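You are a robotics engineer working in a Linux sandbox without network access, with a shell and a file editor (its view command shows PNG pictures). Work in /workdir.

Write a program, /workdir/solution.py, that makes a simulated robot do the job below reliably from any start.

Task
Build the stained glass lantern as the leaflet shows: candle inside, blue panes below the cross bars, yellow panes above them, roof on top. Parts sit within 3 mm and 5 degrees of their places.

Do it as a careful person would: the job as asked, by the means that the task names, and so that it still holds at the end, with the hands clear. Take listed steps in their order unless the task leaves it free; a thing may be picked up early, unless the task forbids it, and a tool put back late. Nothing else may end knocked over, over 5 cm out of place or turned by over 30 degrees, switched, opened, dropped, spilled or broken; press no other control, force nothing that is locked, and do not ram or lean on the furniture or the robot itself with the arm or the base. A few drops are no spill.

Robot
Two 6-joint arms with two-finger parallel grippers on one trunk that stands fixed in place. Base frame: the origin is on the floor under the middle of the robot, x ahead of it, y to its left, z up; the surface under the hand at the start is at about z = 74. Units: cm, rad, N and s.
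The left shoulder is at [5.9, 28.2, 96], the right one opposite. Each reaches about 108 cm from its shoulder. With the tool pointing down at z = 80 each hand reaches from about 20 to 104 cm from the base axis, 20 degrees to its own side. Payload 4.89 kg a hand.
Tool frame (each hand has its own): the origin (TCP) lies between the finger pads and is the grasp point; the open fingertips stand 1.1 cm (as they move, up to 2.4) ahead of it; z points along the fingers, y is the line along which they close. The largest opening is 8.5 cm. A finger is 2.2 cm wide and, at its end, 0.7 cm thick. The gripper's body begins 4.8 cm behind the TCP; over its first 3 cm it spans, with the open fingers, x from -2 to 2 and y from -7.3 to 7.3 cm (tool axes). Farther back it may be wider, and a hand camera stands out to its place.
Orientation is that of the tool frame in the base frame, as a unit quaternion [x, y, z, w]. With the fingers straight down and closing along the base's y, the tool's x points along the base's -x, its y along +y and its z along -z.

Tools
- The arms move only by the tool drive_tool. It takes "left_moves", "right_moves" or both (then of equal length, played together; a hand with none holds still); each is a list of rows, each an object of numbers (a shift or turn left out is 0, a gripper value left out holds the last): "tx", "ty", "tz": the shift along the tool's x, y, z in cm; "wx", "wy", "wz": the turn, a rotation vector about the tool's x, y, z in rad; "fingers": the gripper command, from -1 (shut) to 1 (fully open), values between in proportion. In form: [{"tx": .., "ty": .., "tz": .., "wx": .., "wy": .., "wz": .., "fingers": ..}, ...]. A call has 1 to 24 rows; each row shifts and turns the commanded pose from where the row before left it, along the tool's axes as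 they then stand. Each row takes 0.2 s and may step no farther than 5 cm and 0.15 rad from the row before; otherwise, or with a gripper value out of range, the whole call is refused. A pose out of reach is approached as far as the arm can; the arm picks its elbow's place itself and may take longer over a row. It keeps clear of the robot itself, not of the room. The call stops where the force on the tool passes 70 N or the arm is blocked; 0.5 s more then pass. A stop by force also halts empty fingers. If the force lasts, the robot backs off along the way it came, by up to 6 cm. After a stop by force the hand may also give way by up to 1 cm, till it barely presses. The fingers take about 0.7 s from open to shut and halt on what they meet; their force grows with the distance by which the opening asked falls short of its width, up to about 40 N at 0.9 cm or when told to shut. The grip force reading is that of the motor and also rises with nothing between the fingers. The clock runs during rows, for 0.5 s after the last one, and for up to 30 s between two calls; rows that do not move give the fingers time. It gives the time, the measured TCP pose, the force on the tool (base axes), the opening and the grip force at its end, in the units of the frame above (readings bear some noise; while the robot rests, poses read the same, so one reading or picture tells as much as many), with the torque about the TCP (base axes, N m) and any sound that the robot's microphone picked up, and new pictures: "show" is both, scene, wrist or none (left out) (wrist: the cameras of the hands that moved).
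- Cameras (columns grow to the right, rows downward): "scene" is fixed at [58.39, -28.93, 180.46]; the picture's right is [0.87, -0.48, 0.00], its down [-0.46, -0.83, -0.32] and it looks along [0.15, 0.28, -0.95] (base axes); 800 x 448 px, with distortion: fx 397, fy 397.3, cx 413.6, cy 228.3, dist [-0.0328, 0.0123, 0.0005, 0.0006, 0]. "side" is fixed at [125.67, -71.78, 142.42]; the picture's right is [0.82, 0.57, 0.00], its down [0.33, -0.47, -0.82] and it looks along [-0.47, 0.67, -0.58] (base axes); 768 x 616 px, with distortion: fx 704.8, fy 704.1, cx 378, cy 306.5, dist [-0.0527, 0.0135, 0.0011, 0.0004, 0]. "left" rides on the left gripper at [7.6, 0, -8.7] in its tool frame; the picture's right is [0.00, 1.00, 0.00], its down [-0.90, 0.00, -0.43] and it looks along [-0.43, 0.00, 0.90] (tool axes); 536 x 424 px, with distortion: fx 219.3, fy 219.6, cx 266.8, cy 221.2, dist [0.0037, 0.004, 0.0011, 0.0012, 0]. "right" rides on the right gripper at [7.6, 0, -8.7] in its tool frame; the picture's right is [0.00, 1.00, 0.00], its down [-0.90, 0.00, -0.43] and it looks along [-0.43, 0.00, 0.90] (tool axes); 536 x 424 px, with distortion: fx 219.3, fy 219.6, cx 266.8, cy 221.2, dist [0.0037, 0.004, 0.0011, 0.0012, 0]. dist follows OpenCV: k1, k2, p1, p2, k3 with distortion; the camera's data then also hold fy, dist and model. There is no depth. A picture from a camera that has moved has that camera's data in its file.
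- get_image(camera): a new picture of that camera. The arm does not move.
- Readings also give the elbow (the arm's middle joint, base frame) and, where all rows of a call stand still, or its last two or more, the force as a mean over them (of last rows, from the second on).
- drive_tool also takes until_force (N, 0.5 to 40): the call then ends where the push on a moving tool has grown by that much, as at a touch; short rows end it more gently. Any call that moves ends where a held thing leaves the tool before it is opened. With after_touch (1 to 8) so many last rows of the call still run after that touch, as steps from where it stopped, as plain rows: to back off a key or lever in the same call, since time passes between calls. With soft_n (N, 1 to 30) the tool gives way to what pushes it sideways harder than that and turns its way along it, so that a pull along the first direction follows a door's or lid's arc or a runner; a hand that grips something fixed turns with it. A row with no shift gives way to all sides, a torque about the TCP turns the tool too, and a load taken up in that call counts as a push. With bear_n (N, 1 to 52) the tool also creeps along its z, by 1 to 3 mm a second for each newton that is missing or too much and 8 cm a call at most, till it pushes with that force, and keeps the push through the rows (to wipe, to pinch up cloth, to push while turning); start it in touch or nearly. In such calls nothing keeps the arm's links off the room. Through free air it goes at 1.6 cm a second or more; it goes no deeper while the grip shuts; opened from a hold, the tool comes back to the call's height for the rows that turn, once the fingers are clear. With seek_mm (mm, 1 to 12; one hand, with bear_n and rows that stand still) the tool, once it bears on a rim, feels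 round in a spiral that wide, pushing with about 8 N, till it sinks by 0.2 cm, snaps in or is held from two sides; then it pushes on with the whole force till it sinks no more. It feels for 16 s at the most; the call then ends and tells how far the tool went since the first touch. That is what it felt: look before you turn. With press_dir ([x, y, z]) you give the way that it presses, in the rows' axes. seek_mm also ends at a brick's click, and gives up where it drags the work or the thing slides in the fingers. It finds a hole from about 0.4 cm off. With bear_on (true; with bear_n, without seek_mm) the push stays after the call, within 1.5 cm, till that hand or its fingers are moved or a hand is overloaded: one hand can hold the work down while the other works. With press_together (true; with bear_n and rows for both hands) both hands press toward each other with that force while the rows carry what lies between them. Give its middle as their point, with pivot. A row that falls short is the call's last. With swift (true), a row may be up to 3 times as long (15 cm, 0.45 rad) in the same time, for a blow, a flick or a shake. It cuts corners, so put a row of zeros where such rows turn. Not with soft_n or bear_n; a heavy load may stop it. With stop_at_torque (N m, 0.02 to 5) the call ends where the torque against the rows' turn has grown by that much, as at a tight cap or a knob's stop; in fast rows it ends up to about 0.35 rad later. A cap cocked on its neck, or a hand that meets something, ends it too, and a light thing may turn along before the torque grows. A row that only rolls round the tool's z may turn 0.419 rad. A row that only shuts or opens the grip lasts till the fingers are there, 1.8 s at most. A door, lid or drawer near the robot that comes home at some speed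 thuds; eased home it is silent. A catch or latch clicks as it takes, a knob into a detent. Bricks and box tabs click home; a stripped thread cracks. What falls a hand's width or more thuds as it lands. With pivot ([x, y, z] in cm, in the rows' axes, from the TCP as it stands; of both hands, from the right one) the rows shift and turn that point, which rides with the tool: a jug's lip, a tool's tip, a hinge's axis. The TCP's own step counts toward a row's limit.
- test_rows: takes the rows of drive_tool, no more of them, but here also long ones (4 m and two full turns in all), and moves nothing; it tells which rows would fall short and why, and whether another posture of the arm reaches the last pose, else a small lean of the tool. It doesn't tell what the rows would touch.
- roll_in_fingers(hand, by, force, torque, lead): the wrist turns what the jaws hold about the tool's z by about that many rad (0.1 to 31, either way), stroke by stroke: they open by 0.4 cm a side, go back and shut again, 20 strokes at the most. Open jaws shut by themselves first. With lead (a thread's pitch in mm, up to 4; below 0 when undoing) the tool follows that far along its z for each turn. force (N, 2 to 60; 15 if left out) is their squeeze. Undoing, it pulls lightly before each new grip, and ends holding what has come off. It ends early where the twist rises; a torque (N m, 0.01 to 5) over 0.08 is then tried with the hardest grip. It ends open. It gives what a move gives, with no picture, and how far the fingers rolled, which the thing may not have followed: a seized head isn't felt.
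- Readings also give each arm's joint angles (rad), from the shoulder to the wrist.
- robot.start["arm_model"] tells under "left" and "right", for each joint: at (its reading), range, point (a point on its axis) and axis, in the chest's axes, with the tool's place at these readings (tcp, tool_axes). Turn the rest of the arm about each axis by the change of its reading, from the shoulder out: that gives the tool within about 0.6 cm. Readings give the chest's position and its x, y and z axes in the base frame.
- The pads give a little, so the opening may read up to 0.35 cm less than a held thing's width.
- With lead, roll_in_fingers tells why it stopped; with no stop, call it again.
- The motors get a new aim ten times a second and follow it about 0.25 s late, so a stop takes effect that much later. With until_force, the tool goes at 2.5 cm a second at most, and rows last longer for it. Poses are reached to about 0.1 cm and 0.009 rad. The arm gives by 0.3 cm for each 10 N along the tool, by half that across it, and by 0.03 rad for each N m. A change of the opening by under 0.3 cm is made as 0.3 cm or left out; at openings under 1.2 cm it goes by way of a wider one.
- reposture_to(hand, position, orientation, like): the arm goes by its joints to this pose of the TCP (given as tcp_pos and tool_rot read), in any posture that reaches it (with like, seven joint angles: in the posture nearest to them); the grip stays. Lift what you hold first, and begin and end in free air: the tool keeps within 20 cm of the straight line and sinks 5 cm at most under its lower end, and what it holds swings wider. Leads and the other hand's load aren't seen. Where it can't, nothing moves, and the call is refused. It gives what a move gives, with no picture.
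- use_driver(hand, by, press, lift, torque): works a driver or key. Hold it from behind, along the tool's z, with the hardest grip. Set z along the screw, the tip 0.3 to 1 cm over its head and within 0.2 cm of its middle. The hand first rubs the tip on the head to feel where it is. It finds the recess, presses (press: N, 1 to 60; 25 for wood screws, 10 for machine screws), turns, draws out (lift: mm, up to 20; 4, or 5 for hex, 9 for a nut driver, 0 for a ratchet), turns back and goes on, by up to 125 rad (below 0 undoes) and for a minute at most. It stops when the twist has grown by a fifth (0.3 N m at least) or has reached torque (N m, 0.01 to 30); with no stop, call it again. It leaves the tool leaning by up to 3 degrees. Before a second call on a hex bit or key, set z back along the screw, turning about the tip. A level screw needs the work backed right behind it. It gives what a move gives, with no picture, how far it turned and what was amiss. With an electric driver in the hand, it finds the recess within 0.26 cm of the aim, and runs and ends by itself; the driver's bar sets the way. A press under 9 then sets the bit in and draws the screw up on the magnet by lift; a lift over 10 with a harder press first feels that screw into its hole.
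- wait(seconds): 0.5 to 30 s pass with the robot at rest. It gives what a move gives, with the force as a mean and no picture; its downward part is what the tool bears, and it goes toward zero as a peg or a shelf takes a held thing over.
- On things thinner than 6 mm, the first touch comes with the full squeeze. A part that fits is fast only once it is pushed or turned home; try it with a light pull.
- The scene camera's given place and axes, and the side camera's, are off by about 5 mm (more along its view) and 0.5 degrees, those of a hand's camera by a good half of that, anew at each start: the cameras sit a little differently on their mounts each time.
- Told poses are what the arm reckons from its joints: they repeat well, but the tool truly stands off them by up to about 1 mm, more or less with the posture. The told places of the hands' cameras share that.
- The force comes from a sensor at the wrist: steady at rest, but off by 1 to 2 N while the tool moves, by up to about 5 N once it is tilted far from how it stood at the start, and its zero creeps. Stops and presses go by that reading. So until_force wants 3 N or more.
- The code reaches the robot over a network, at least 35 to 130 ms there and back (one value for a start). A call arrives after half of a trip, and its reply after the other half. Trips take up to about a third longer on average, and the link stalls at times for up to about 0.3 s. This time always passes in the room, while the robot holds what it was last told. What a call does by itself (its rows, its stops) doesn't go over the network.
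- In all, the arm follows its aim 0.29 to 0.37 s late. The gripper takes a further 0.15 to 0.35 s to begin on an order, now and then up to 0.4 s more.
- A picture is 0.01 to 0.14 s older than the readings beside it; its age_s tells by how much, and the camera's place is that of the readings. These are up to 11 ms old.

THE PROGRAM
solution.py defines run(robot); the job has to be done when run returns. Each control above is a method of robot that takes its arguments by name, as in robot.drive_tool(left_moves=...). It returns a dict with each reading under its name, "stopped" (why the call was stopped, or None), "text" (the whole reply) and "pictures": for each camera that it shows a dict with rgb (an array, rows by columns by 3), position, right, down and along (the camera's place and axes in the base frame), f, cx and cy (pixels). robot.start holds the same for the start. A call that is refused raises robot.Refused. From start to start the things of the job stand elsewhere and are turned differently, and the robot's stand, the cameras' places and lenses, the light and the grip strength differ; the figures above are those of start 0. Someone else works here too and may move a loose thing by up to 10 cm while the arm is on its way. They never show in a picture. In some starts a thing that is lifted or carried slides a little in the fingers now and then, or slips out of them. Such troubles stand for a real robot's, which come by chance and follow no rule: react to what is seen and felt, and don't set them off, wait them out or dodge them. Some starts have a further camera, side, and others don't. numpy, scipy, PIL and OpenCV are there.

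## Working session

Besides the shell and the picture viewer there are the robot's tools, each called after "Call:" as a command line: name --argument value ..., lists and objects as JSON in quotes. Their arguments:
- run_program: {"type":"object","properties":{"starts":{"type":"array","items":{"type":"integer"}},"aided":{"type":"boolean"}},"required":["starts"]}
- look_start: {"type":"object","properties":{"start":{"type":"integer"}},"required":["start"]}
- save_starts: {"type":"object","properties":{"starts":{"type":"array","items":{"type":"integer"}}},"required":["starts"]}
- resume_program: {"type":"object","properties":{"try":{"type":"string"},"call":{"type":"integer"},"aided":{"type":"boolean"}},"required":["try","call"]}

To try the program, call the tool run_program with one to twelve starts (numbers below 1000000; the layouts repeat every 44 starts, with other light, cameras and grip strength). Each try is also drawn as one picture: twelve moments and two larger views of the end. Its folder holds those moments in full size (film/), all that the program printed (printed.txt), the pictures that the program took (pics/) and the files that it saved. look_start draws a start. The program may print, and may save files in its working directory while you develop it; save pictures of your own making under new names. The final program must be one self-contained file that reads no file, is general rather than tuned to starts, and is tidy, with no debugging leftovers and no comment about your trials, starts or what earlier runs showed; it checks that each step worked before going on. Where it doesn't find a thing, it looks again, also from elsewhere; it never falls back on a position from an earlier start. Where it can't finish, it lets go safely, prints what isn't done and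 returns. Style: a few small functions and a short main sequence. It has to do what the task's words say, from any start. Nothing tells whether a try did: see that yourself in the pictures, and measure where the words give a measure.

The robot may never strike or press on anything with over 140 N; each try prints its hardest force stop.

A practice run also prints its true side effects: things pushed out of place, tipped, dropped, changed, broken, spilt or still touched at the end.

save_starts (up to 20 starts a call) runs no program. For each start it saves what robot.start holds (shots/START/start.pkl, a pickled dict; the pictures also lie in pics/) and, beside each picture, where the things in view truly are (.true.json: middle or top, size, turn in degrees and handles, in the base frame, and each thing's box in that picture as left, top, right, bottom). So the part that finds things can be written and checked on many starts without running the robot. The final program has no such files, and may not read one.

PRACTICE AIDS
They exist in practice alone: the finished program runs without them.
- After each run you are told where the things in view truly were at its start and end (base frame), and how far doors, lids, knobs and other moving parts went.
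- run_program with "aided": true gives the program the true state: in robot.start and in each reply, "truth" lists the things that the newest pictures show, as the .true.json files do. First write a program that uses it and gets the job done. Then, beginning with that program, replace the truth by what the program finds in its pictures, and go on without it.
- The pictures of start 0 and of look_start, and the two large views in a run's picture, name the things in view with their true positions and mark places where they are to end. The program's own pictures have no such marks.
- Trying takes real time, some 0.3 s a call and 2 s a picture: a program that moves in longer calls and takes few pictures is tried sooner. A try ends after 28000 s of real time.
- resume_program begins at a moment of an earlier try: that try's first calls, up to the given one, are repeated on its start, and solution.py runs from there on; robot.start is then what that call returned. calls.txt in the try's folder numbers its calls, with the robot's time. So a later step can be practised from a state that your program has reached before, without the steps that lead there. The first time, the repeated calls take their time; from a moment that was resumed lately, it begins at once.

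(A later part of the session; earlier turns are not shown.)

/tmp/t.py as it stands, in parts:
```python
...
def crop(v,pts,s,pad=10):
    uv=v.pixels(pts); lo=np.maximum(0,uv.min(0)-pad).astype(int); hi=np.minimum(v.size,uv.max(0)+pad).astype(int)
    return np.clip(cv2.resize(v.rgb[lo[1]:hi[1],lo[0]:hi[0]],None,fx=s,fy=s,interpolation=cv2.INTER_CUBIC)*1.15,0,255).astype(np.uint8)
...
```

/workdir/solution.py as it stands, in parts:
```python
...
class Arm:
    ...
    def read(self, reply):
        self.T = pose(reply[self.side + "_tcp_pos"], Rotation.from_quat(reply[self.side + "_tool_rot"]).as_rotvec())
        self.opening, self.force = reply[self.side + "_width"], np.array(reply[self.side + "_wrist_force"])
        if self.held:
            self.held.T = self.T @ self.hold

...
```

```bash
cd /workdir/dev; grep -v '#D$' p4_task.py | sed -n 120,460p
```

```text
        return TABLE + FLOOR * np.any([(abs(carry(inv(t.T), points)[..., :2]) < (10.3, 14)).all(-1) for t in self.trays], axis=0)

    def sunk(self, shape, T):
        """How deep a shape at this pose would reach into the ground."""
        x, y, z = carry(T, shape.points).T
        return (self.floor(x, y) - z).max()

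    def shafts(self, name):
        """Poses of a part on its ways into the lantern."""
        return np.array([self.foot.T @ seat.T @ flat(z=z) for step in LEAFLET for seat in step if seat.name == name
                         for z in np.arange(0, seat.entry - seat.T[2, 3], 0.3)])

    def has_room(self, part):
        """Whether the part could really be there."""
        entering = norm(part.shape.middles(self.shafts(part.name)) - part.middle, axis=1).min() < 0.4 and abs(part.T[2, 2]) > 0.98
        return entering or (self.sunk(part.shape, part.T) < 0.4 and all(part.gap(t, 0) > -0.4 for t in self.things if t.name != "holder"))

    def area(self, step, front=14, back=20, sides=23):
        """A grid of points on the table and the trays, out to these distances from the trays' middles."""
        right, left = (tray.T[:2, 3] for tray in self.trays)
        x, y = (a.ravel() for a in np.meshgrid(np.arange(min(left[0], right[0]) - front, left[0] + back, step),
                                               np.arange(right[1] - sides, left[1] + sides, step)))
        return np.c_[x, y, self.floor(x, y)]

    def park(self, arm):
        side = 1 if arm is self.left else -1
        tray = self.trays[side > 0].T[:3, 3]
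        goal = pointing(tray[0] - 22, tray[1] + (18 if side > 0 else -4), TABLE + 26)
        if norm(arm.T[:3, 3] - goal[:3, 3]) > 1:
            arm.travel(goal)

    @contextmanager
    def imagining(self, things):
        self.things += things
        try:
            yield
        finally:
            del self.things[len(self.things) - len(things):]


# ---------------------------------------------------------------- finding the parts

def overview(bench):
    """Pictures of the whole table from above everything on it, each time from other places."""
    left, right, views = bench.left, bench.right, []
    dx, dy, turn = ((0, 0, 0), (-3, 4, 0.3), (-1, -4, -0.25))[bench.surveys % 3]
    for arm, x, y, yaw, lean, wanted in (
            (right, 75, -42, 0, 0, 1), (right, 86, -44, 0.5, -0.26, 1),
            (left, 75, 16, 0, 0, 1), (left, 86, 14, 0, -0.26, 1), (left, 80, 0, 0, -0.26, 1), (left, 62, 26, 0, 0, 0),
            (right, 88, -26, 0, -0.26, 1), (right, 75, -26, 0, 0, 1), (right, 75, -8, 0, 0, 1), (right, 86, -8, 0, -0.26, 1),
            (right, 66, -36, 0, 0, 0)):
        arm.travel(pointing(x + dx, y + dy, TABLE + 28.5, yaw + turn, lean), OPEN)
        if wanted:
            views.append(arm.look())
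            views[-1].hands += [part.copy() for part in bench.held]
    for arm in (left, right):
        arm.wood = np.median([view.table_tint()[:2] for view in views if view.arm is arm], axis=0)
    bench.surveys += 1
    return views


def close_look(arm, point, distance, yaw, slant=0):
    """A picture of a point from about this distance, with the hand turned so and leaning as its reach needs."""
    for farther, lean, turn in sorted(product((0, 4, 8, 12, 17), (0, 0.2, 0.4, 0.6), (1, 0.6, 0.2)), key=lambda c: c[0] / 15 + c[1] - c[2]):
        T = arm.reaching(point, lean) @ pointing(yaw=yaw * turn, lean=-slant)
        T[:3, 3] = point - T[:3, :3] @ (CAMERA + (distance + farther) * unit(np.array([-0.2 - slant, 0, 1])))
        if arm.room(T, None if arm.held else OPEN, loaded=True) > 1.5:
            arm.travel(T, OPEN)
            return arm.look()
    raise Setback(f"the {arm.side} camera cannot get a close view")


def sweep(bench, name, views, count):
    """Looks all over the table for upright parts of a kind that are not known yet, and adds them."""
    kind, search, points = KINDS[name], Search(views, bench.things), bench.area(0.6)
    tint = np.mean([search.tinted(kind.colour, points + (0, 0, h * kind.shape.middle[2])) for h in (0.6, 1.1, 1.6)], axis=0)
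    places = points[np.argsort(-tint)[:min(2500, (tint > 0.1).sum())]]
    yaws = np.arange(0, kind.turn or 0.01, 0.72 / norm(kind.shape.half[:2]))
    found = search.best(kind.shape, flat(*places.T[..., None], yaws).reshape(-1, 4, 4), 0.6, 2 * count + 2) if count > 0 else []
    found, added = [(rating, Thing(name, kind.shape, T)) for rating, T in found if rating > SEEN], []
    for _, part in sorted(found, key=lambda match: match[1].among(bench.missed, 1.5) - match[1].among(bench.known) - match[0]):
        core = carry(part.T, (kind.shape.points + kind.shape.middle) / 2)
        if len(added) < count and all(t.shape.distance(carry(inv(t.T), core)).min() > -0.1 for t in bench.things):
            added.append(part)
            bench.things.append(part)
            locate(bench, part, views)
    return added


def tumbled(kind, search, points, count):
    """Random poses in which a part might have come to rest, with its middle on points that show its colour."""
    rests = Rotation.create_group("O")
    places, turns = (RANDOM.choice(options, count, p=weights / weights.sum()) for options, weights in (
        (points, search.tinted(kind.colour, points) ** 3 * np.exp((TABLE - points[:, 2]) / 3) + 1e-9),
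        (pose(turn=rests.as_rotvec()), (abs(rests.as_matrix()[:, 2]) @ kind.shape.half + 1) ** -2)))
    tilts = RANDOM.normal(0, min(1, 3 / kind.shape.radius), (count, 3)) * RANDOM.choice((0.05, 0.25, 0.6), (count, 1))
    return flat(*places.T, RANDOM.uniform(0, 2 * np.pi, count)) @ pose(turn=tilts) @ turns @ pose(-kind.shape.middle)


def climb(bench, shape, search, poses):
    """Where ever smaller random steps in all six directions lead from the best of these poses: (ratings, poses)."""
    corners = np.vstack(shape.corners)

    def rated(poses, blur):
        for some in np.array_split(poses, 1 + len(poses) // 10000):
            x, y, z = np.moveaxis(some[:, :3, :3] @ corners[::1 + len(corners) // 24].T + some[:, :3, 3:], 1, 0)
            some[:, 2, 3] += (bench.floor(x, y) - 0.1 - z).max(1).clip(0)
        return search.rate(shape, poses, blur, 80)

    rating = rated(poses, 2.5)
    for keep, step in ((500, 0.6), (300, 0.5), (200, 0.4), (120, 0.3), (80, 0.25), (60, 0.2), (60, 0.15), (60, 0.1), (60, 0.07)):
        best = np.argsort(-rating)[:20000]
        poses = poses[best[peaks(rating[best], shape.marks(poses[best]), keep, 0.4 + step)]]
        shifts, turns = RANDOM.normal(0, step, (2, 30 * len(poses), 3)) * (np.arange(30 * len(poses)) % 30 > 0)[:, None]
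        poses = poses.repeat(30, 0) @ pose(shape.middle + shifts * shape.half.clip(1) ** 0.25, turns / shape.levers) @ pose(-shape.middle)
        rating = rated(poses, 0.6 + 3 * step).reshape(-1, 30)
        poses, rating = poses[30 * np.arange(len(rating)) + rating.argmax(1)], rating.max(1)
    return rating, poses


def lies(bench, name, views, points, count, apart):
    """The ways, at any tilt, in which the pictures suggest that a part lies about these points, the best first."""
    kind = KINDS[name]
    search = Search(views, [thing for thing in bench.things if name in (thing.name, "cross bar")])
    slots = [thing.T for thing in bench.things if thing.name == "holder"]
    rating, poses = climb(bench, kind.shape, search, np.vstack([tumbled(kind, search, points, count), bench.shafts(name), slots]))
    return list(filter(bench.has_room, (Thing(name, kind.shape, T) for T in poses[peaks(rating, kind.shape.marks(poses), 16, apart)])))


def settled(bench, name, T):
    """The nearest pose in which a part rests level on the ground."""
    shape, up = KINDS[name].shape, T[2, :3]
    sides = np.vstack([np.eye(3), -np.eye(3)] if KINDS[name].turn else [(0, 0, 1), (0, 0, -1), unit(up * (1, 1, 0))])
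    side = sides[(sides @ up).argmax()]
    level = Thing(name, shape, T @ pose(shape.middle, unit(np.cross(side, up)) * np.arccos(min(1, side @ up))) @ pose(-shape.middle))
    return raised(level.T, bench.floor(*level.middle[:2]) - level.bottom)


def examine(bench, part):
    """Looks closely, from several sides, at what may be a fallen part; adds it if it is one."""
    name, shape, hiding = part.name, part.shape, [thing for thing in bench.things if thing not in bench.trays]
    arm = bench.left if part.middle[1] > bench.trays[1].middle[1] - 4 else bench.right
    bench.park(arm.other)
    with bench.imagining([part]):
        views = [close_look(arm, part.middle, 14 + shape.radius / 2, yaw, slant) for yaw, slant in ((-1.4, 0.25), (0, 0.25), (0, 0), (1.4, 0.25))]

    def choose(poses, doubt=0.0, level=False):
        changes = [T @ inv(part.T) for T in poses if bench.has_room(Thing(name, shape, T))]
        play = (0.3 * LEVEL, flat(*part.middle)) if level else (np.r_[[0.3] * 3, 0.3 / shape.levers], part.T @ pose(shape.middle))
        return best_fit([part], changes, *play, [part], views, hiding, doubt)

    nearby = part.middle + RANDOM.normal(0, 0.7 + shape.radius / 10, (3000, 3))
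    choose([other.T for other in lies(bench, name, views, nearby, 80000, 0.5) if other.among([part], 3 + shape.radius)])
    body = pose(shape.corners[0].mean(0))
    rolls = np.array([body @ pose(turn=(angle, 0, 0)) @ inv(body) for angle in FOUR_WAYS])
    for _ in range(3):
        choose(part.T @ np.array([*rolls[1:], *(pose(axis * step) for axis, step in product(np.eye(3), (-0.9, -0.45, -0.2, 0.2, 0.45, 0.9)))]))
    part.T = part.T @ rolls[2 * (part.T[2, 2] < -0.1)]
    score, tilted = choose([part.T @ rolls[2]], 0.01), part.T
    part.T, *others = sorted((settled(bench, name, T) for T in tilted @ rolls), key=lambda T: -round(T[2, 2]))
    if choose(others, 0.01, level=True) < score - 0.04 or not bench.has_room(part):
        part.T = raised(tilted, np.clip(bench.sunk(part.shape, tilted), 0, 0.25))
    score = np.sqrt(max(0, score) * Search(views, []).rate(shape, part.T[None], 0.8)[0])
    if score > 0.9 * BORNE_OUT:
        bench.things.append(part)


def suspects(bench, name, views):
    """What may be a lacking part: first near where one has vanished, then all over the table."""
    points = (bench.area(0.6)[:, None] + np.arange(0.3, 9, 0.6)[:, None] * (0, 0, 1)).reshape(-1, 3)
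    for part in bench.known:
        if part.name == name and not part.among(bench.things):
            yield from lies(bench, name, views, points[np.argsort(norm((points - part.middle)[:, :2], axis=1))[:15000]], 150000, 3)[:2]
    yield from lies(bench, name, views, points, 300000, 3)[:4]


def find_fallen(bench, views):
    """Examines the parts that have turned up in new places, then looks for those still lacking."""
    upright = [thing for thing in bench.known if thing.T[2, 2] > 0.99]
    doubtful = [part for part in bench.things if bench.known and bench.is_alone(part) and not part.among(upright)]
    bench.things[:] = [thing for thing in bench.things if thing not in doubtful]
    for name in (name for name in KINDS if bench.lacking(name) > 0):
        examined = []
        for part in chain((part for part in doubtful if part.name == name), suspects(bench, name, views)):
            if bench.has_room(part) and not part.among(examined, 1):
                examined.append(part.copy())
                with suppress(Setback):
                    examine(bench, part)
            if not bench.lacking(name):
                break


def slot_of(rack, part):
    return part.name, *carry(inv(rack[0].T), part.middle).round()


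def find_trays(bench, views):
    """The trays are pale oblongs on the darker table; the roof may cover a corner of one."""
    search, found = Search(views, bench.lantern), []
    ground = np.array(list(product(np.arange(50, 115.0), np.arange(-85, 55.0), [TABLE + FLOOR])))
    plan = np.maximum(search.tinted(PLY, ground), search.tinted(COPPER, ground)).reshape(65, 140)
    x, y, yaw = (a.ravel() for a in np.meshgrid(np.arange(66, 96, 1.2), np.arange(-62, 30, 1.2), np.arange(-0.42, 0.43, 0.07)))
    poses = flat(x, y, TABLE, yaw)
    inside, outside = (map_coordinates(plan, (poses[:, :2, :2] @ TRAY.edges[::4, :2].T * size + poses[:, :2, 3:] - ground[0, :2, None])
                                       .swapaxes(0, 1), order=1).mean(1) for size in (0.88, 1.14))
    contrast = inside - outside
    for _ in range(2):
        near = np.vstack([around(T, T[:, 3], np.arange(-1.6, 1.7, 0.4), np.arange(-0.08, 0.09, 0.02))
                          for T in poses[peaks(contrast, poses[:, :2, 3], 6, 2.5)]])
        rating = search.rate(TRAY, near, 1.5)
        if rating.max() < SEEN / 2:
            raise Setback("the two trays are not to be seen")
        found.append(near[rating.argmax()])
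        contrast[norm(poses[:, :2, 3] - found[-1][:2, 3], axis=1) < 24] = -1
    bench.things[:] = bench.lantern + bench.held
    bench.racks = [[bench.add("tray", T, TRAY)] for T in sorted(found, key=lambda T: T[1, 3])]
    right, left = (tray.T[:2, 3] for tray in bench.trays)
    for x, y, height in ((left[0] + 35, left[1] + 55, 19), (right[0] + 14, right[1] - 56, 16), (left[0] + 58, left[1] - 10, 35)):
        bench.add("surroundings", flat(x, y, TABLE), Shape(box(30, 30, 0, height, edges=""), step=3))


def find_racked(bench, views, filled):
    """The holders on each tray, and the posts or panes in them; those in slots not `filled` before may stand askew."""
    search = Search(views, bench.things)
    for rack, slots, yaw, holder, names in ((bench.racks[0], POST_SLOTS, 0, POST_HOLDER, ["post"]),
                                            (bench.racks[1], PANE_SLOTS, QUARTER, PANE_HOLDER, ["blue pane", "yellow pane"])):
        slots = [rack[0].T @ flat(x, y, FLOOR, yaw) for x, y in slots]
        rack += [bench.add("holder", slot, holder) for slot in slots]
        changes = around(np.eye(4), rack[0].middle, np.arange(-1.2, 1.3, 0.2), np.arange(-3, 4) * 0.015)
        ratings = np.array([[search.rate(KINDS[name].shape, changes @ slot, 1) for name in names] for slot in slots])
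        best = ratings.max(1).sum(0).argmax()
        for slot, rating in sorted(zip(slots, ratings[..., best]), key=lambda pair: -pair[1].max()):
            if rating.max() > 0.7 * SEEN and bench.lacking(names[rating.argmax()]):
                rack.append(bench.add(names[rating.argmax()], slot))
        best_fit(rack, changes[best, None], 0.3 * LEVEL, rack[0].T, rack, views, bench.things)
        rack[:] = [thing for thing in rack if not bench.known or thing.name not in KINDS or slot_of(rack, thing) in filled]


def calibrate(bench, arm, views, group):
    """Finds how the camera really sits on its hand, from views of a group of things at different turns."""
    views, before, results = [view for view in views if view.arm is arm], group[0].T, []
    for offset in np.vstack([np.zeros(3), np.diag((0.4, 0.4, 0.6)), -np.diag((0.4, 0.4, 0.6))]):
        shift(group, before @ inv(group[0].T))
        for view in views:
            view.T = view.told @ pose(offset)
        fit(group, views, [Play(views, MOUNT), Play(group, 0.5 * LEVEL, group[0].T)], bench.things, (6, 5, 4, 3, 2, 1.5, 1.5))
        results.append((min(support(group, [view], bench.things) for view in views[-3:]), inv(views[0].told) @ views[0].T, group[0].T))
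    score, mount, after = max(results, key=lambda result: result[0])
    if score < BORNE_OUT:
        raise Lost(f"the {arm.side} camera's views do not agree")
    shift(group, after @ inv(group[0].T))
    arm.mount, arm.calibrated = mount, True
    for view in views:
        view.T = view.told @ mount


def shift(things, change):
    for thing in things:
        thing.T = change @ thing.T


def locate(bench, thing, views, reach=1.5):
    """Measures anew where a thing stands, with all that moves with it; tells whether it is still about there."""
    group, eye = bench.group(thing), views[0].T[:3, 3]
    search = Search(views, [t for t in bench.things if t not in group and t.name != "surroundings"
                            and norm(t.middle - eye) < norm(thing.middle - eye) + 0.5])
    size = norm(group[0].shape.half[:2])
    turns = np.arange(-3, 3.1) * 0.25 / size if KINDS[thing.name].turn or thing.T[2, 2] < 0.9 else [0]
    changes = around(np.eye(4), thing.middle, np.arange(-reach, reach + 0.01, 0.15), turns)
    moves = np.c_[changes[:, :2] @ np.r_[thing.middle, 1] - thing.middle[:2], changes[:, 1, 0] * size]
    rating = sum(search.rate(t.shape, changes @ t.T, 1.2) for t in group if t.name in KINDS) * (1 - 0.1 * norm(moves, axis=1))
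    best_fit(group, changes[peaks(rating, moves, 4, 0.35)], 0.2 * LEVEL, flat(*thing.middle), group, views, bench.things)
    own = support(bench.frame if group is bench.lantern else [thing], views, bench.things)
    return own > BORNE_OUT * (0.75 if thing.shape is BAR else 1)


def search_foot(bench, views):
    """Puts the lantern where the pictures show a foot."""
    built = bench.lantern
    bench.things[:] = [thing for thing in bench.things if thing not in built]
    for found in sweep(bench, "foot", views, 1):
        bench.things.remove(found)
        built += [found][len(built):]
        shift(built, max((found.T @ flat(yaw=yaw) @ inv(bench.foot.T) for yaw in FOUR_WAYS), key=lambda T: T[0, 0]))
    bench.things += built


def foot_views(bench):
    """Close views of the foot from three sides, which have to agree on its place."""
    views = []
    for yaw in (-1.2, 0, 1.2):
        views.append(close_look(bench.right, bench.foot.middle, 18, yaw))
        locate(bench, bench.foot, views[-1:])
    if not bench.right.calibrated:
        calibrate(bench, bench.right, views, bench.lantern)
    if not locate(bench, bench.foot, views, 0.6):
        bench.miss(bench.foot)
    return views


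def survey(bench):
    """Finds all that is on the table; the first time, also how the cameras sit."""
    filled = [slot_of(rack, thing) for rack in bench.racks for thing in rack]
    for arm in (bench.left, bench.right)[:2 * len(bench.racks)]:
        arm.rise(6)
        bench.park(arm)
    views = overview(bench)
    find_trays(bench, views)
    sweep(bench, "roof", views, bench.lacking("roof"))
    find_racked(bench, views, filled)
    if not bench.left.calibrated:
        views += [close_look(bench.left, carry(bench.trays[1].T, np.array([x, -4, 1])), 24, yaw) for x, yaw in ((2, -1.2), (-4, 0), (0, 1.0))]
        bench.park(bench.left)
        calibrate(bench, bench.left, views, bench.racks[1])
    if len(bench.lantern) < 4 or not locate(bench, bench.foot, views):
        search_foot(bench, views)
    if not bench.lantern:
        raise Lost("the foot is not to be seen")
    close = foot_views(bench)
    for view in views:
        view.T = view.told @ view.arm.mount
    views += close
    fit(bench.racks[0], views, [Play(bench.racks[0], 0.3 * LEVEL, bench.trays[0].T)], bench.things)
    for name in ("sleeve", "candle", "post", "blue pane", "yellow pane", "cross bar"):
        sweep(bench, name, views, bench.lacking(name))
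    find_fallen(bench, views)
    bench.known, bench.sure = [thing for thing in bench.things if thing.name in KINDS], True
```

```bash
cd /workdir; cp solution.py /tmp/final_0000.py; python - <<'E'
import ast,re,builtins
src=open('/workdir/solution.py').read()
t=ast.parse(src)
names={n.id for n in ast.walk(t) if isinstance(n,ast.Name) and isinstance(n.ctx,ast.Load)}
defs={n.id for n in ast.walk(t) if isinstance(n,ast.Name) and isinstance(n.ctx,ast.Store)}|{n.name for n in ast.walk(t) if isinstance(n,(ast.FunctionDef,ast.ClassDef))}|{a.arg for n in ast.walk(t) if isinstance(n,ast.arguments) for a in n.args+n.kwonlyargs+[x for x in (n.vararg,n.kwarg) if x]}|{(a.asname or a.name) for n in ast.walk(t) if isinstance(n,(ast.Import,ast.ImportFrom)) for a in n.names}|{n.name for n in ast.walk(t) if isinstance(n,ast.ExceptHandler)}
print('undefined',names-defs-set(dir(builtins)))
attrs={n.attr for n in ast.walk(t) if isinstance(n,ast.Attribute)}
print('unused',sorted(d for d in defs if d and d not in names and d not in attrs))
print(len(re.findall(r'\n\n\n\n',src)), [l for l in src.splitlines() if '#' in l and not l.startswith('# ---')])
E
```

```text
undefined set()
unused ['_', '__init__', 'run']
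0 ['BLUER = {GREY: 1, DARK: 1, WHITE: 1, BRASS: -1, COPPER: -1, BLUE: 1, YELLOW: -1, PLY: 1}  # than the wood around', 'MARGIN = 1.3  # kept round a travelling hand', 'SLIDE = 0.9  # kept round its load in addition, as that may slide in the fingers', 'TRIES = (((-0.3, 0.5), 0.09, [(0, 0), (0.2, 0), (-0.2, 0)]),  # how the hand is turned to be measured, the doubt in slides, nudges', '    if part.shape is POST:  # pictures hardly tell how far a post has slid lengthwise', '            part.T = part.T @ pose(2 * part.shape.middle, (np.pi, 0, 0))  # posts and panes are alike at both ends']
```

Call:
run_program --starts '[40,41,42,43,99]'

```text
start 40: the program ran to its end; ended at 1335 s after 637 calls; force stops 0; side effects: none; picture: runs/020_start40/film.png
truly, at the start (base frame, cm): lantern foot middle [83.7, -20.8, 75.6], turned -13.0 degrees; candle sleeve middle [70.0, -34.0, 76.0], turned -90.0 degrees; battery candle middle [70.8, -43.8, 77.8], turned 33.0 degrees; corner post middle [78.0, -48.5, 82.1], turned -90.0 degrees; lantern pane middle [86.4, 11.9, 77.3], turned -94.0 degrees; lantern pane middle [76.1, 12.7, 77.3], turned -94.0 degrees; cross bar middle [85.1, -6.6, 75.1], turned -94.0 degrees; corner post middle [78.0, -55.3, 82.1], turned -90.0 degrees; lantern pane middle [85.8, 2.8, 77.3], turned -94.0 degrees; lantern pane middle [75.4, 3.5, 77.3], turned -94.0 degrees; cross bar middle [77.7, 3.8, 75.1], turned -89.0 degrees; corner post middle [71.0, -48.5, 82.1], turned -90.0 degrees; lantern pane middle [81.2, 12.3, 77.3], turned -94.0 degrees; lantern pane middle [70.9, 13.0, 77.3], turned -94.0 degrees; cross bar middle [79.9, -5.7, 75.1], turned 162.0 degrees; corner post middle [71.0, -55.3, 82.1], turned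 -90.0 degrees
truly, at the end (base frame, cm): lantern foot middle [83.7, -20.8, 75.6], turned -13.0 degrees; candle sleeve middle [83.7, -20.8, 78.0], turned -99.0 degrees; battery candle middle [83.6, -20.8, 80.2], turned 75.0 degrees; corner post middle [79.1, -23.7, 82.3], turned -103.0 degrees; lantern pane middle [80.0, -19.9, 79.9], turned -103.0 degrees; lantern pane middle [80.1, -19.9, 86.3], turned -103.0 degrees; cross bar middle [84.6, -17.1, 83.1], turned 167.0 degrees; corner post middle [80.8, -16.3, 82.3], turned -103.0 degrees; lantern pane middle [84.5, -17.0, 79.9], turned 167.0 degrees; lantern pane middle [82.9, -24.5, 86.3], turned 167.0 degrees; cross bar middle [80.1, -19.9, 83.1], turned -103.0 degrees; corner post middle [86.5, -25.4, 82.3], turned -103.0 degrees; lantern pane middle [82.8, -24.5, 79.9], turned -13.0 degrees; lantern pane middle [84.6, -17.1, 86.3], turned 167.0 degrees; cross bar middle [82.9, -24.5, 83.1], turned 167.0 degrees; corner post middle [88.2, -18.0, 82.3], turned -103.0 degrees
Setback: the cross bar is not where it was.
The lantern is built.

start 41: the program ran to its end; ended at 1083 s after 518 calls; force stops 0; side effects: none; picture: runs/020_start41/film.png
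truly, at the start (base frame, cm): lantern foot middle [84.5, -26.0, 75.6], turned 100.0 degrees; candle sleeve middle [72.6, -39.4, 76.0], turned -90.0 degrees; battery candle middle [72.6, -46.4, 77.8], turned -90.0 degrees; corner post middle [80.5, -53.9, 82.1], turned -90.0 degrees; lantern pane middle [85.1, 6.7, 77.3], turned -92.0 degrees; lantern pane middle [74.7, 7.0, 77.3], turned -92.0 degrees; cross bar middle [84.5, -11.9, 75.1], turned -92.0 degrees; corner post middle [80.5, -60.7, 82.1], turned -90.0 degrees; lantern pane middle [84.8, -2.5, 77.3], turned -92.0 degrees; lantern pane middle [74.4, -2.2, 77.3], turned -92.0 degrees; cross bar middle [79.4, -11.7, 75.1], turned -92.0 degrees; corner post middle [73.5, -53.9, 82.1], turned -90.0 degrees; lantern pane middle [79.9, 6.9, 77.3], turned -92.0 degrees; lantern pane middle [69.5, 7.2, 77.3], turned -92.0 degrees; cross bar middle [74.2, -11.6, 75.1], turned -92.0 degrees; corner post middle [73.5, -60.7, 82.1], turned -90.0 degrees
truly, at the end (base frame, cm): lantern foot middle [84.5, -26.0, 75.6], turned 100.0 degrees; candle sleeve middle [84.4, -25.9, 78.0], turned -89.0 degrees; battery candle middle [84.4, -25.9, 80.2], turned -66.0 degrees; corner post middle [87.6, -21.6, 82.3], turned -80.0 degrees; lantern pane middle [83.9, -22.2, 79.9], turned -170.0 degrees; lantern pane middle [83.8, -22.2, 86.3], turned -170.0 degrees; cross bar middle [83.9, -22.2, 83.1], turned -169.0 degrees; corner post middle [80.1, -22.9, 82.3], turned -80.0 degrees; lantern pane middle [88.2, -25.3, 79.9], turned 101.0 degrees; lantern pane middle [88.2, -25.2, 86.3], turned 100.0 degrees; cross bar middle [80.7, -26.7, 83.1], turned -79.0 degrees; corner post middle [88.9, -29.0, 82.3], turned -80.0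 degrees; lantern pane middle [80.7, -26.7, 79.9], turned 101.0 degrees; lantern pane middle [80.7, -26.7, 86.3], turned 100.0 degrees; cross bar middle [88.2, -25.3, 83.1], turned 100.0 degrees; corner post middle [81.5, -30.4, 82.3], turned -79.0 degrees
The lantern is built.

start 42: the program ran to its end; ended at 1229 s after 573 calls; force stops 0; side effects: none; picture: runs/020_start42/film.png
truly, at the start (base frame, cm): lantern foot middle [89.6, -14.7, 75.6], turned -89.0 degrees; candle sleeve middle [74.1, -29.1, 76.0], turned -91.0 degrees; battery candle middle [73.9, -36.1, 77.8], turned -91.0 degrees; corner post middle [81.8, -43.7, 82.1], turned -91.0 degrees; lantern pane middle [84.8, 16.7, 77.3], turned -90.0 degrees; lantern pane middle [74.4, 16.7, 77.3], turned -90.0 degrees; cross bar middle [84.8, -1.9, 75.1], turned -90.0 degrees; corner post middle [81.7, -50.5, 82.1], turned -91.0 degrees; lantern pane middle [84.8, 7.5, 77.3], turned -90.0 degrees; lantern pane middle [74.4, 7.5, 77.3], turned -90.0 degrees; cross bar middle [79.6, -1.9, 75.1], turned -90.0 degrees; corner post middle [74.8, -43.6, 82.1], turned -91.0 degrees; lantern pane middle [79.6, 16.7, 77.3], turned -90.0 degrees; lantern pane middle [69.2, 16.7, 77.3], turned -90.0 degrees; cross bar middle [74.4, -1.9, 75.1], turned -90.0 degrees; corner post middle [74.7, -50.4, 82.1], turned -91.0 degrees
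truly, at the end (base frame, cm): lantern foot middle [82.8, -15.9, 75.6], turned -90.0 degrees; candle sleeve middle [82.8, -15.9, 78.0], turned -97.0 degrees; battery candle middle [82.8, -15.9, 80.2], turned -76.0 degrees; corner post middle [79.0, -19.7, 82.3], turned -90.0 degrees; lantern pane middle [79.1, -16.0, 79.9], turned 90.0 degrees; lantern pane middle [79.0, -16.0, 86.3], turned -90.0 degrees; cross bar middle [79.0, -16.0, 83.1], turned -90.0 degrees; corner post middle [79.0, -12.1, 82.3], turned -90.0 degrees; lantern pane middle [82.8, -12.1, 79.9], turned 0.0 degrees; lantern pane middle [82.9, -19.7, 86.3], turned 0.0 degrees; cross bar middle [82.8, -12.2, 83.1], turned 0.0 degrees; corner post middle [86.6, -19.7, 82.3], turned -90.0 degrees; lantern pane middle [82.9, -19.7, 79.9], turned 0.0 degrees; lantern pane middle [82.8, -12.2, 86.3], turned 0.0 degrees; cross bar middle [82.9, -19.7, 83.1], turned 0.0 degrees; corner post middle [86.6, -12.1, 82.3], turned -90.0 degrees
The lantern is built.

start 43: the program ran to its end; ended at 1216 s after 569 calls; force stops 0; side effects: none; picture: runs/020_start43/film.png
truly, at the start (base frame, cm): lantern foot middle [78.1, -24.2, 75.6], turned -3.0 degrees; candle sleeve middle [70.8, -40.1, 76.0], turned -19.0 degrees; battery candle middle [70.3, -46.1, 77.8], turned -90.0 degrees; corner post middle [78.3, -53.5, 82.1], turned -90.0 degrees; lantern pane middle [84.8, 6.7, 77.3], turned -90.0 degrees; lantern pane middle [74.4, 6.7, 77.3], turned -90.0 degrees; cross bar middle [84.8, -11.9, 75.1], turned -90.0 degrees; corner post middle [78.3, -60.3, 82.1], turned -90.0 degrees; lantern pane middle [84.8, -2.5, 77.3], turned -90.0 degrees; lantern pane middle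 [74.4, -2.5, 77.3], turned -90.0 degrees; cross bar middle [79.6, -11.9, 75.1], turned -90.0 degrees; corner post middle [71.3, -53.5, 82.1], turned -90.0 degrees; lantern pane middle [79.6, 6.7, 77.3], turned -90.0 degrees; lantern pane middle [69.2, 6.7, 77.3], turned -90.0 degrees; cross bar middle [74.4, -11.9, 75.1], turned -90.0 degrees; corner post middle [71.3, -60.3, 82.1], turned -90.0 degrees
truly, at the end (base frame, cm): lantern foot middle [78.1, -24.2, 75.6], turned -3.0 degrees; candle sleeve middle [78.1, -24.2, 78.0], turned -41.0 degrees; battery candle middle [78.0, -24.2, 80.2], turned -47.0 degrees; corner post middle [74.0, -27.8, 82.3], turned -93.0 degrees; lantern pane middle [74.2, -24.0, 79.9], turned 87.0 degrees; lantern pane middle [74.3, -23.9, 86.3], turned -93.0 degrees; cross bar middle [74.3, -24.0, 83.1], turned 87.0 degrees; corner post middle [74.5, -20.2, 82.3], turned -93.0 degrees; lantern pane middle [77.9, -28.0, 79.9], turned -3.0 degrees; lantern pane middle [77.8, -28.0, 86.3], turned 177.0 degrees; cross bar middle [78.3, -20.4, 83.1], turned -3.0 degrees; corner post middle [81.6, -28.3, 82.3], turned -93.0 degrees; lantern pane middle [78.3, -20.5, 79.9], turned -3.0 degrees; lantern pane middle [78.3, -20.4, 86.3], turned -4.0 degrees; cross bar middle [77.8, -27.9, 83.1], turned -3.0 degrees; corner post middle [82.1, -20.7, 82.3], turned -93.0 degrees
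Setback: the yellow pane slipped out of the right hand.
The lantern is built.

start 99: the program ran to its end; ended at 1297 s after 607 calls; force stops 0; side effects: none; picture: runs/020_start99/film.png
truly, at the start (base frame, cm): lantern foot middle [90.1, -26.6, 75.6], turned -100.0 degrees; candle sleeve middle [76.0, -40.1, 76.0], turned -41.0 degrees; battery candle middle [73.9, -48.5, 77.8], turned 13.0 degrees; corner post middle [83.0, -53.5, 82.1], turned -90.0 degrees; lantern pane middle [88.6, 7.2, 77.3], turned -85.0 degrees; lantern pane middle [78.3, 6.2, 77.3], turned -85.0 degrees; cross bar middle [87.3, -6.0, 75.1], turned -85.0 degrees; corner post middle [83.0, -60.3, 82.1], turned -90.0 degrees; lantern pane middle [89.5, -2.0, 77.3], turned -85.0 degrees; lantern pane middle [79.1, -3.0, 77.3], turned -85.0 degrees; cross bar middle [85.2, -11.8, 75.1], turned -85.0 degrees; corner post middle [76.0, -53.5, 82.1], turned -90.0 degrees; lantern pane middle [83.5, 6.7, 77.3], turned -85.0 degrees; lantern pane middle [73.1, 5.7, 77.3], turned -85.0 degrees; cross bar middle [80.0, -12.3, 75.1], turned -85.0 degrees; corner post middle [76.0, -60.3, 82.1], turned -90.0 degrees
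truly, at the end (base frame, cm): lantern foot middle [86.8, -26.5, 75.6], turned -101.0 degrees; candle sleeve middle [86.8, -26.5, 78.0], turned -32.0 degrees; battery candle middle [86.8, -26.5, 80.2], turned 29.0 degrees; corner post middle [82.3, -29.5, 82.3], turned -101.0 degrees; lantern pane middle [83.1, -25.8, 79.9], turned -101.0 degrees; lantern pane middle [83.0, -25.8, 86.3], turned 79.0 degrees; cross bar middle [83.1, -25.8, 83.1], turned -101.0 degrees; corner post middle [83.7, -22.1, 82.3], turned -101.0 degrees; lantern pane middle [87.5, -22.7, 79.9], turned 169.0 degrees; lantern pane middle [87.5, -22.7, 86.3], turned -11.0 degrees; cross bar middle [87.5, -22.8, 83.1], turned -11.0 degrees; corner post middle [89.8, -31.0, 82.3], turned -101.0 degrees; lantern pane middle [86.1, -30.2, 79.9], turned -11.0 degrees; lantern pane middle [86.1, -30.2, 86.3], turned -11.0 degrees; cross bar middle [86.1, -30.3, 83.1], turned -11.0 degrees; corner post middle [91.2, -23.5, 82.3], turned -101.0 degrees
The lantern is built.
```

```bash
cd /workdir/runs; ls 020_start40 020_start40/film; cat 020_start42/printed.txt
```

```text
020_start40:
calls.txt
film
film.png
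pics
printed.txt
solution.py

020_start40/film:
00_0s.png
01_37s.png
02_106s.png
03_152s.png
04_215s.png
05_304s.png
06_469s.png
07_647s.png
08_801s.png
09_938s.png
10_1158s.png
11_1335s.png
The lantern is built.
```

View /workdir/runs/020_start42/film.png

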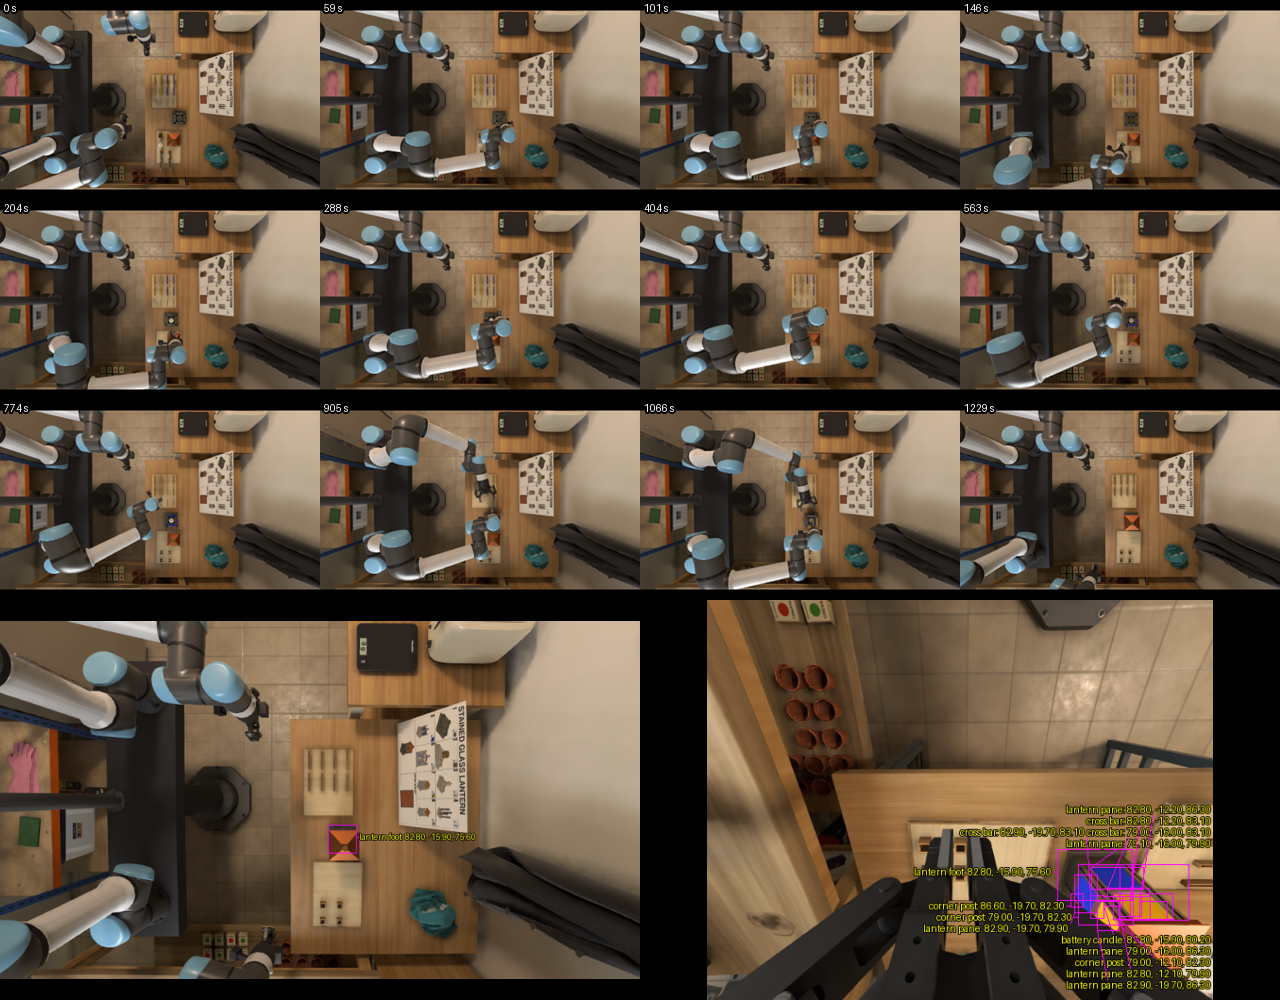

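```bash
cd /workdir/runs; cat > /workdir/dev/ends.py <<'E'
import sys,glob
from PIL import Image
ds=sorted(glob.glob('/workdir/runs/%s_start*'%sys.argv[1]))
W=Image.new('RGB',(1280,400*((len(ds)+1)//2)))
for i,d in enumerate(ds):
    im=Image.open(d+'/film.png').convert('RGB'); w,h=im.size
    W.paste(im.crop((w//2,600,w,h)).resize((640,400)),(640*(i%2),400*(i//2)))
    print(i,d,im.size)
W.save('/tmp/a.png')
E
python /workdir/dev/ends.py 020; ls 020_start40/pics | tail -4
```

```text
0 /workdir/runs/020_start40 (1280, 1000)
1 /workdir/runs/020_start41 (1280, 1000)
2 /workdir/runs/020_start42 (1280, 1000)
3 /workdir/runs/020_start43 (1280, 1000)
4 /workdir/runs/020_start99 (1280, 1000)
682_right.json
682_right.png
683_left.json
683_left.png
```

View /tmp/a.png

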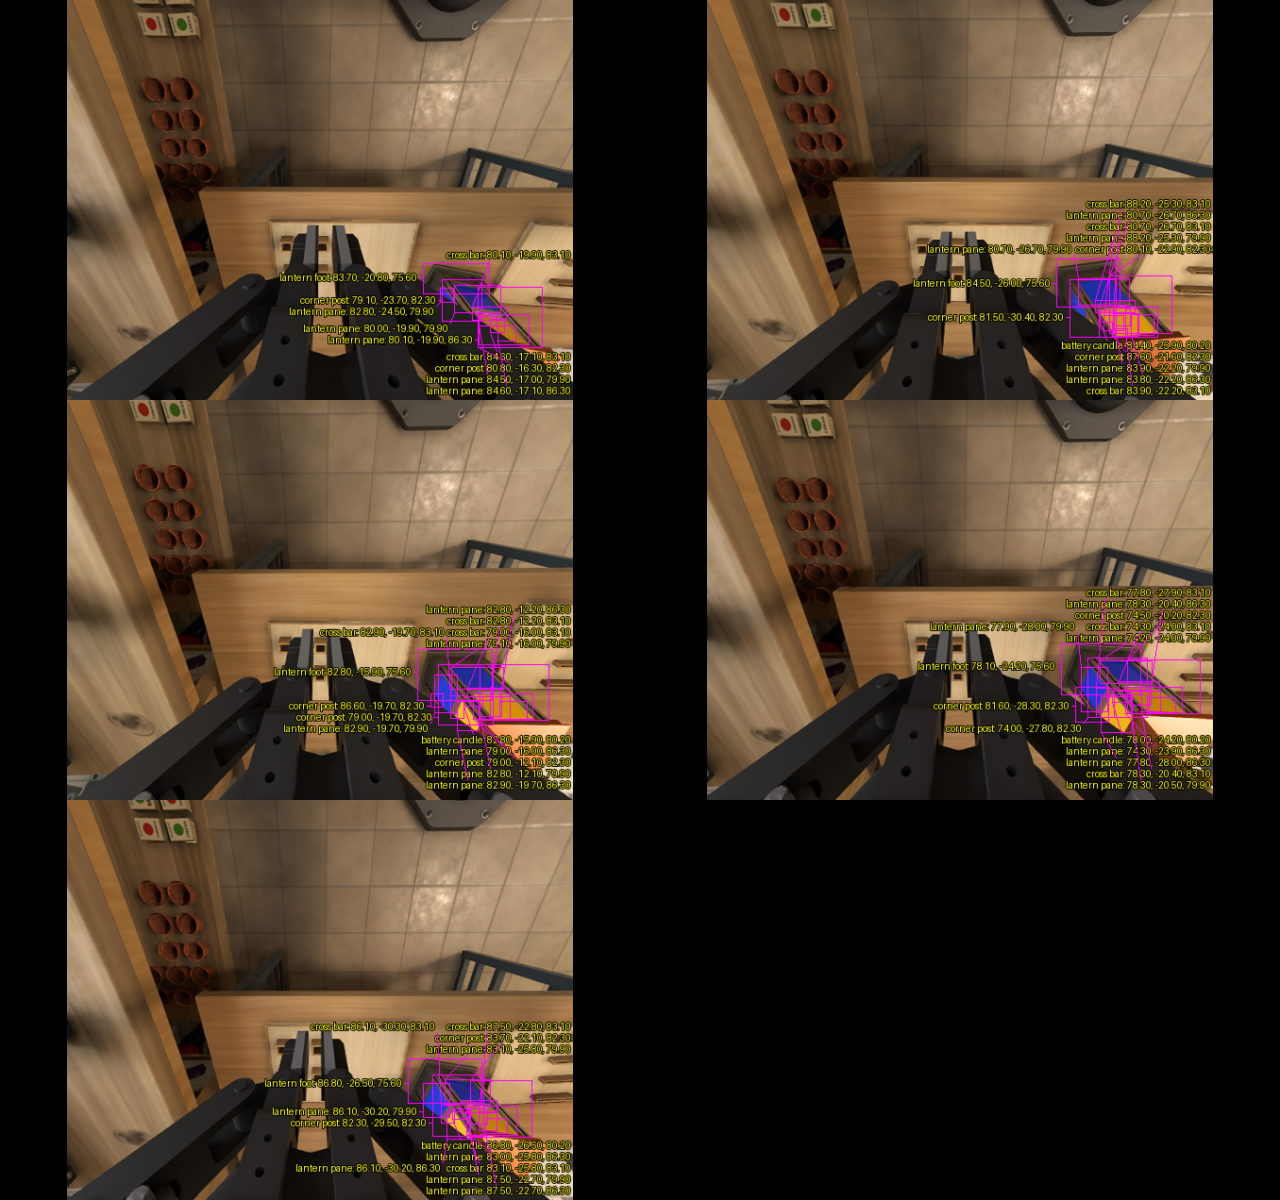

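```bash
cd /workdir/runs; tail -9 020_start40/calls.txt | cut -c1-260; ls 020_start40/pics | wc -l; cat 020_start40/pics/683_left.json | head -30
```

```text
629 1319.6 s drive_tool
630 1320.9 s drive_tool
631 1322.6 s drive_tool
632 1324.1 s drive_tool
633 1327.2 s drive_tool
634 1328.3 s drive_tool
635 1329.2 s drive_tool
636 1332.7 s drive_tool
637 1335.4 s drive_tool
228
{"position": [86.19, -6.14, 101.47], "right": [-0.9863, 0.1648, 0.0046], "down": [0.1356, 0.8275, -0.5447], "along": [-0.0937, -0.5367, -0.8386], "f": 219.3, "cx": 266.8, "cy": 221.2, "fy": 219.6, "dist": [0.0037, 0.004, 0.0011, 0.0012, 0], "model": "radial", "age_s": 0.075}
```

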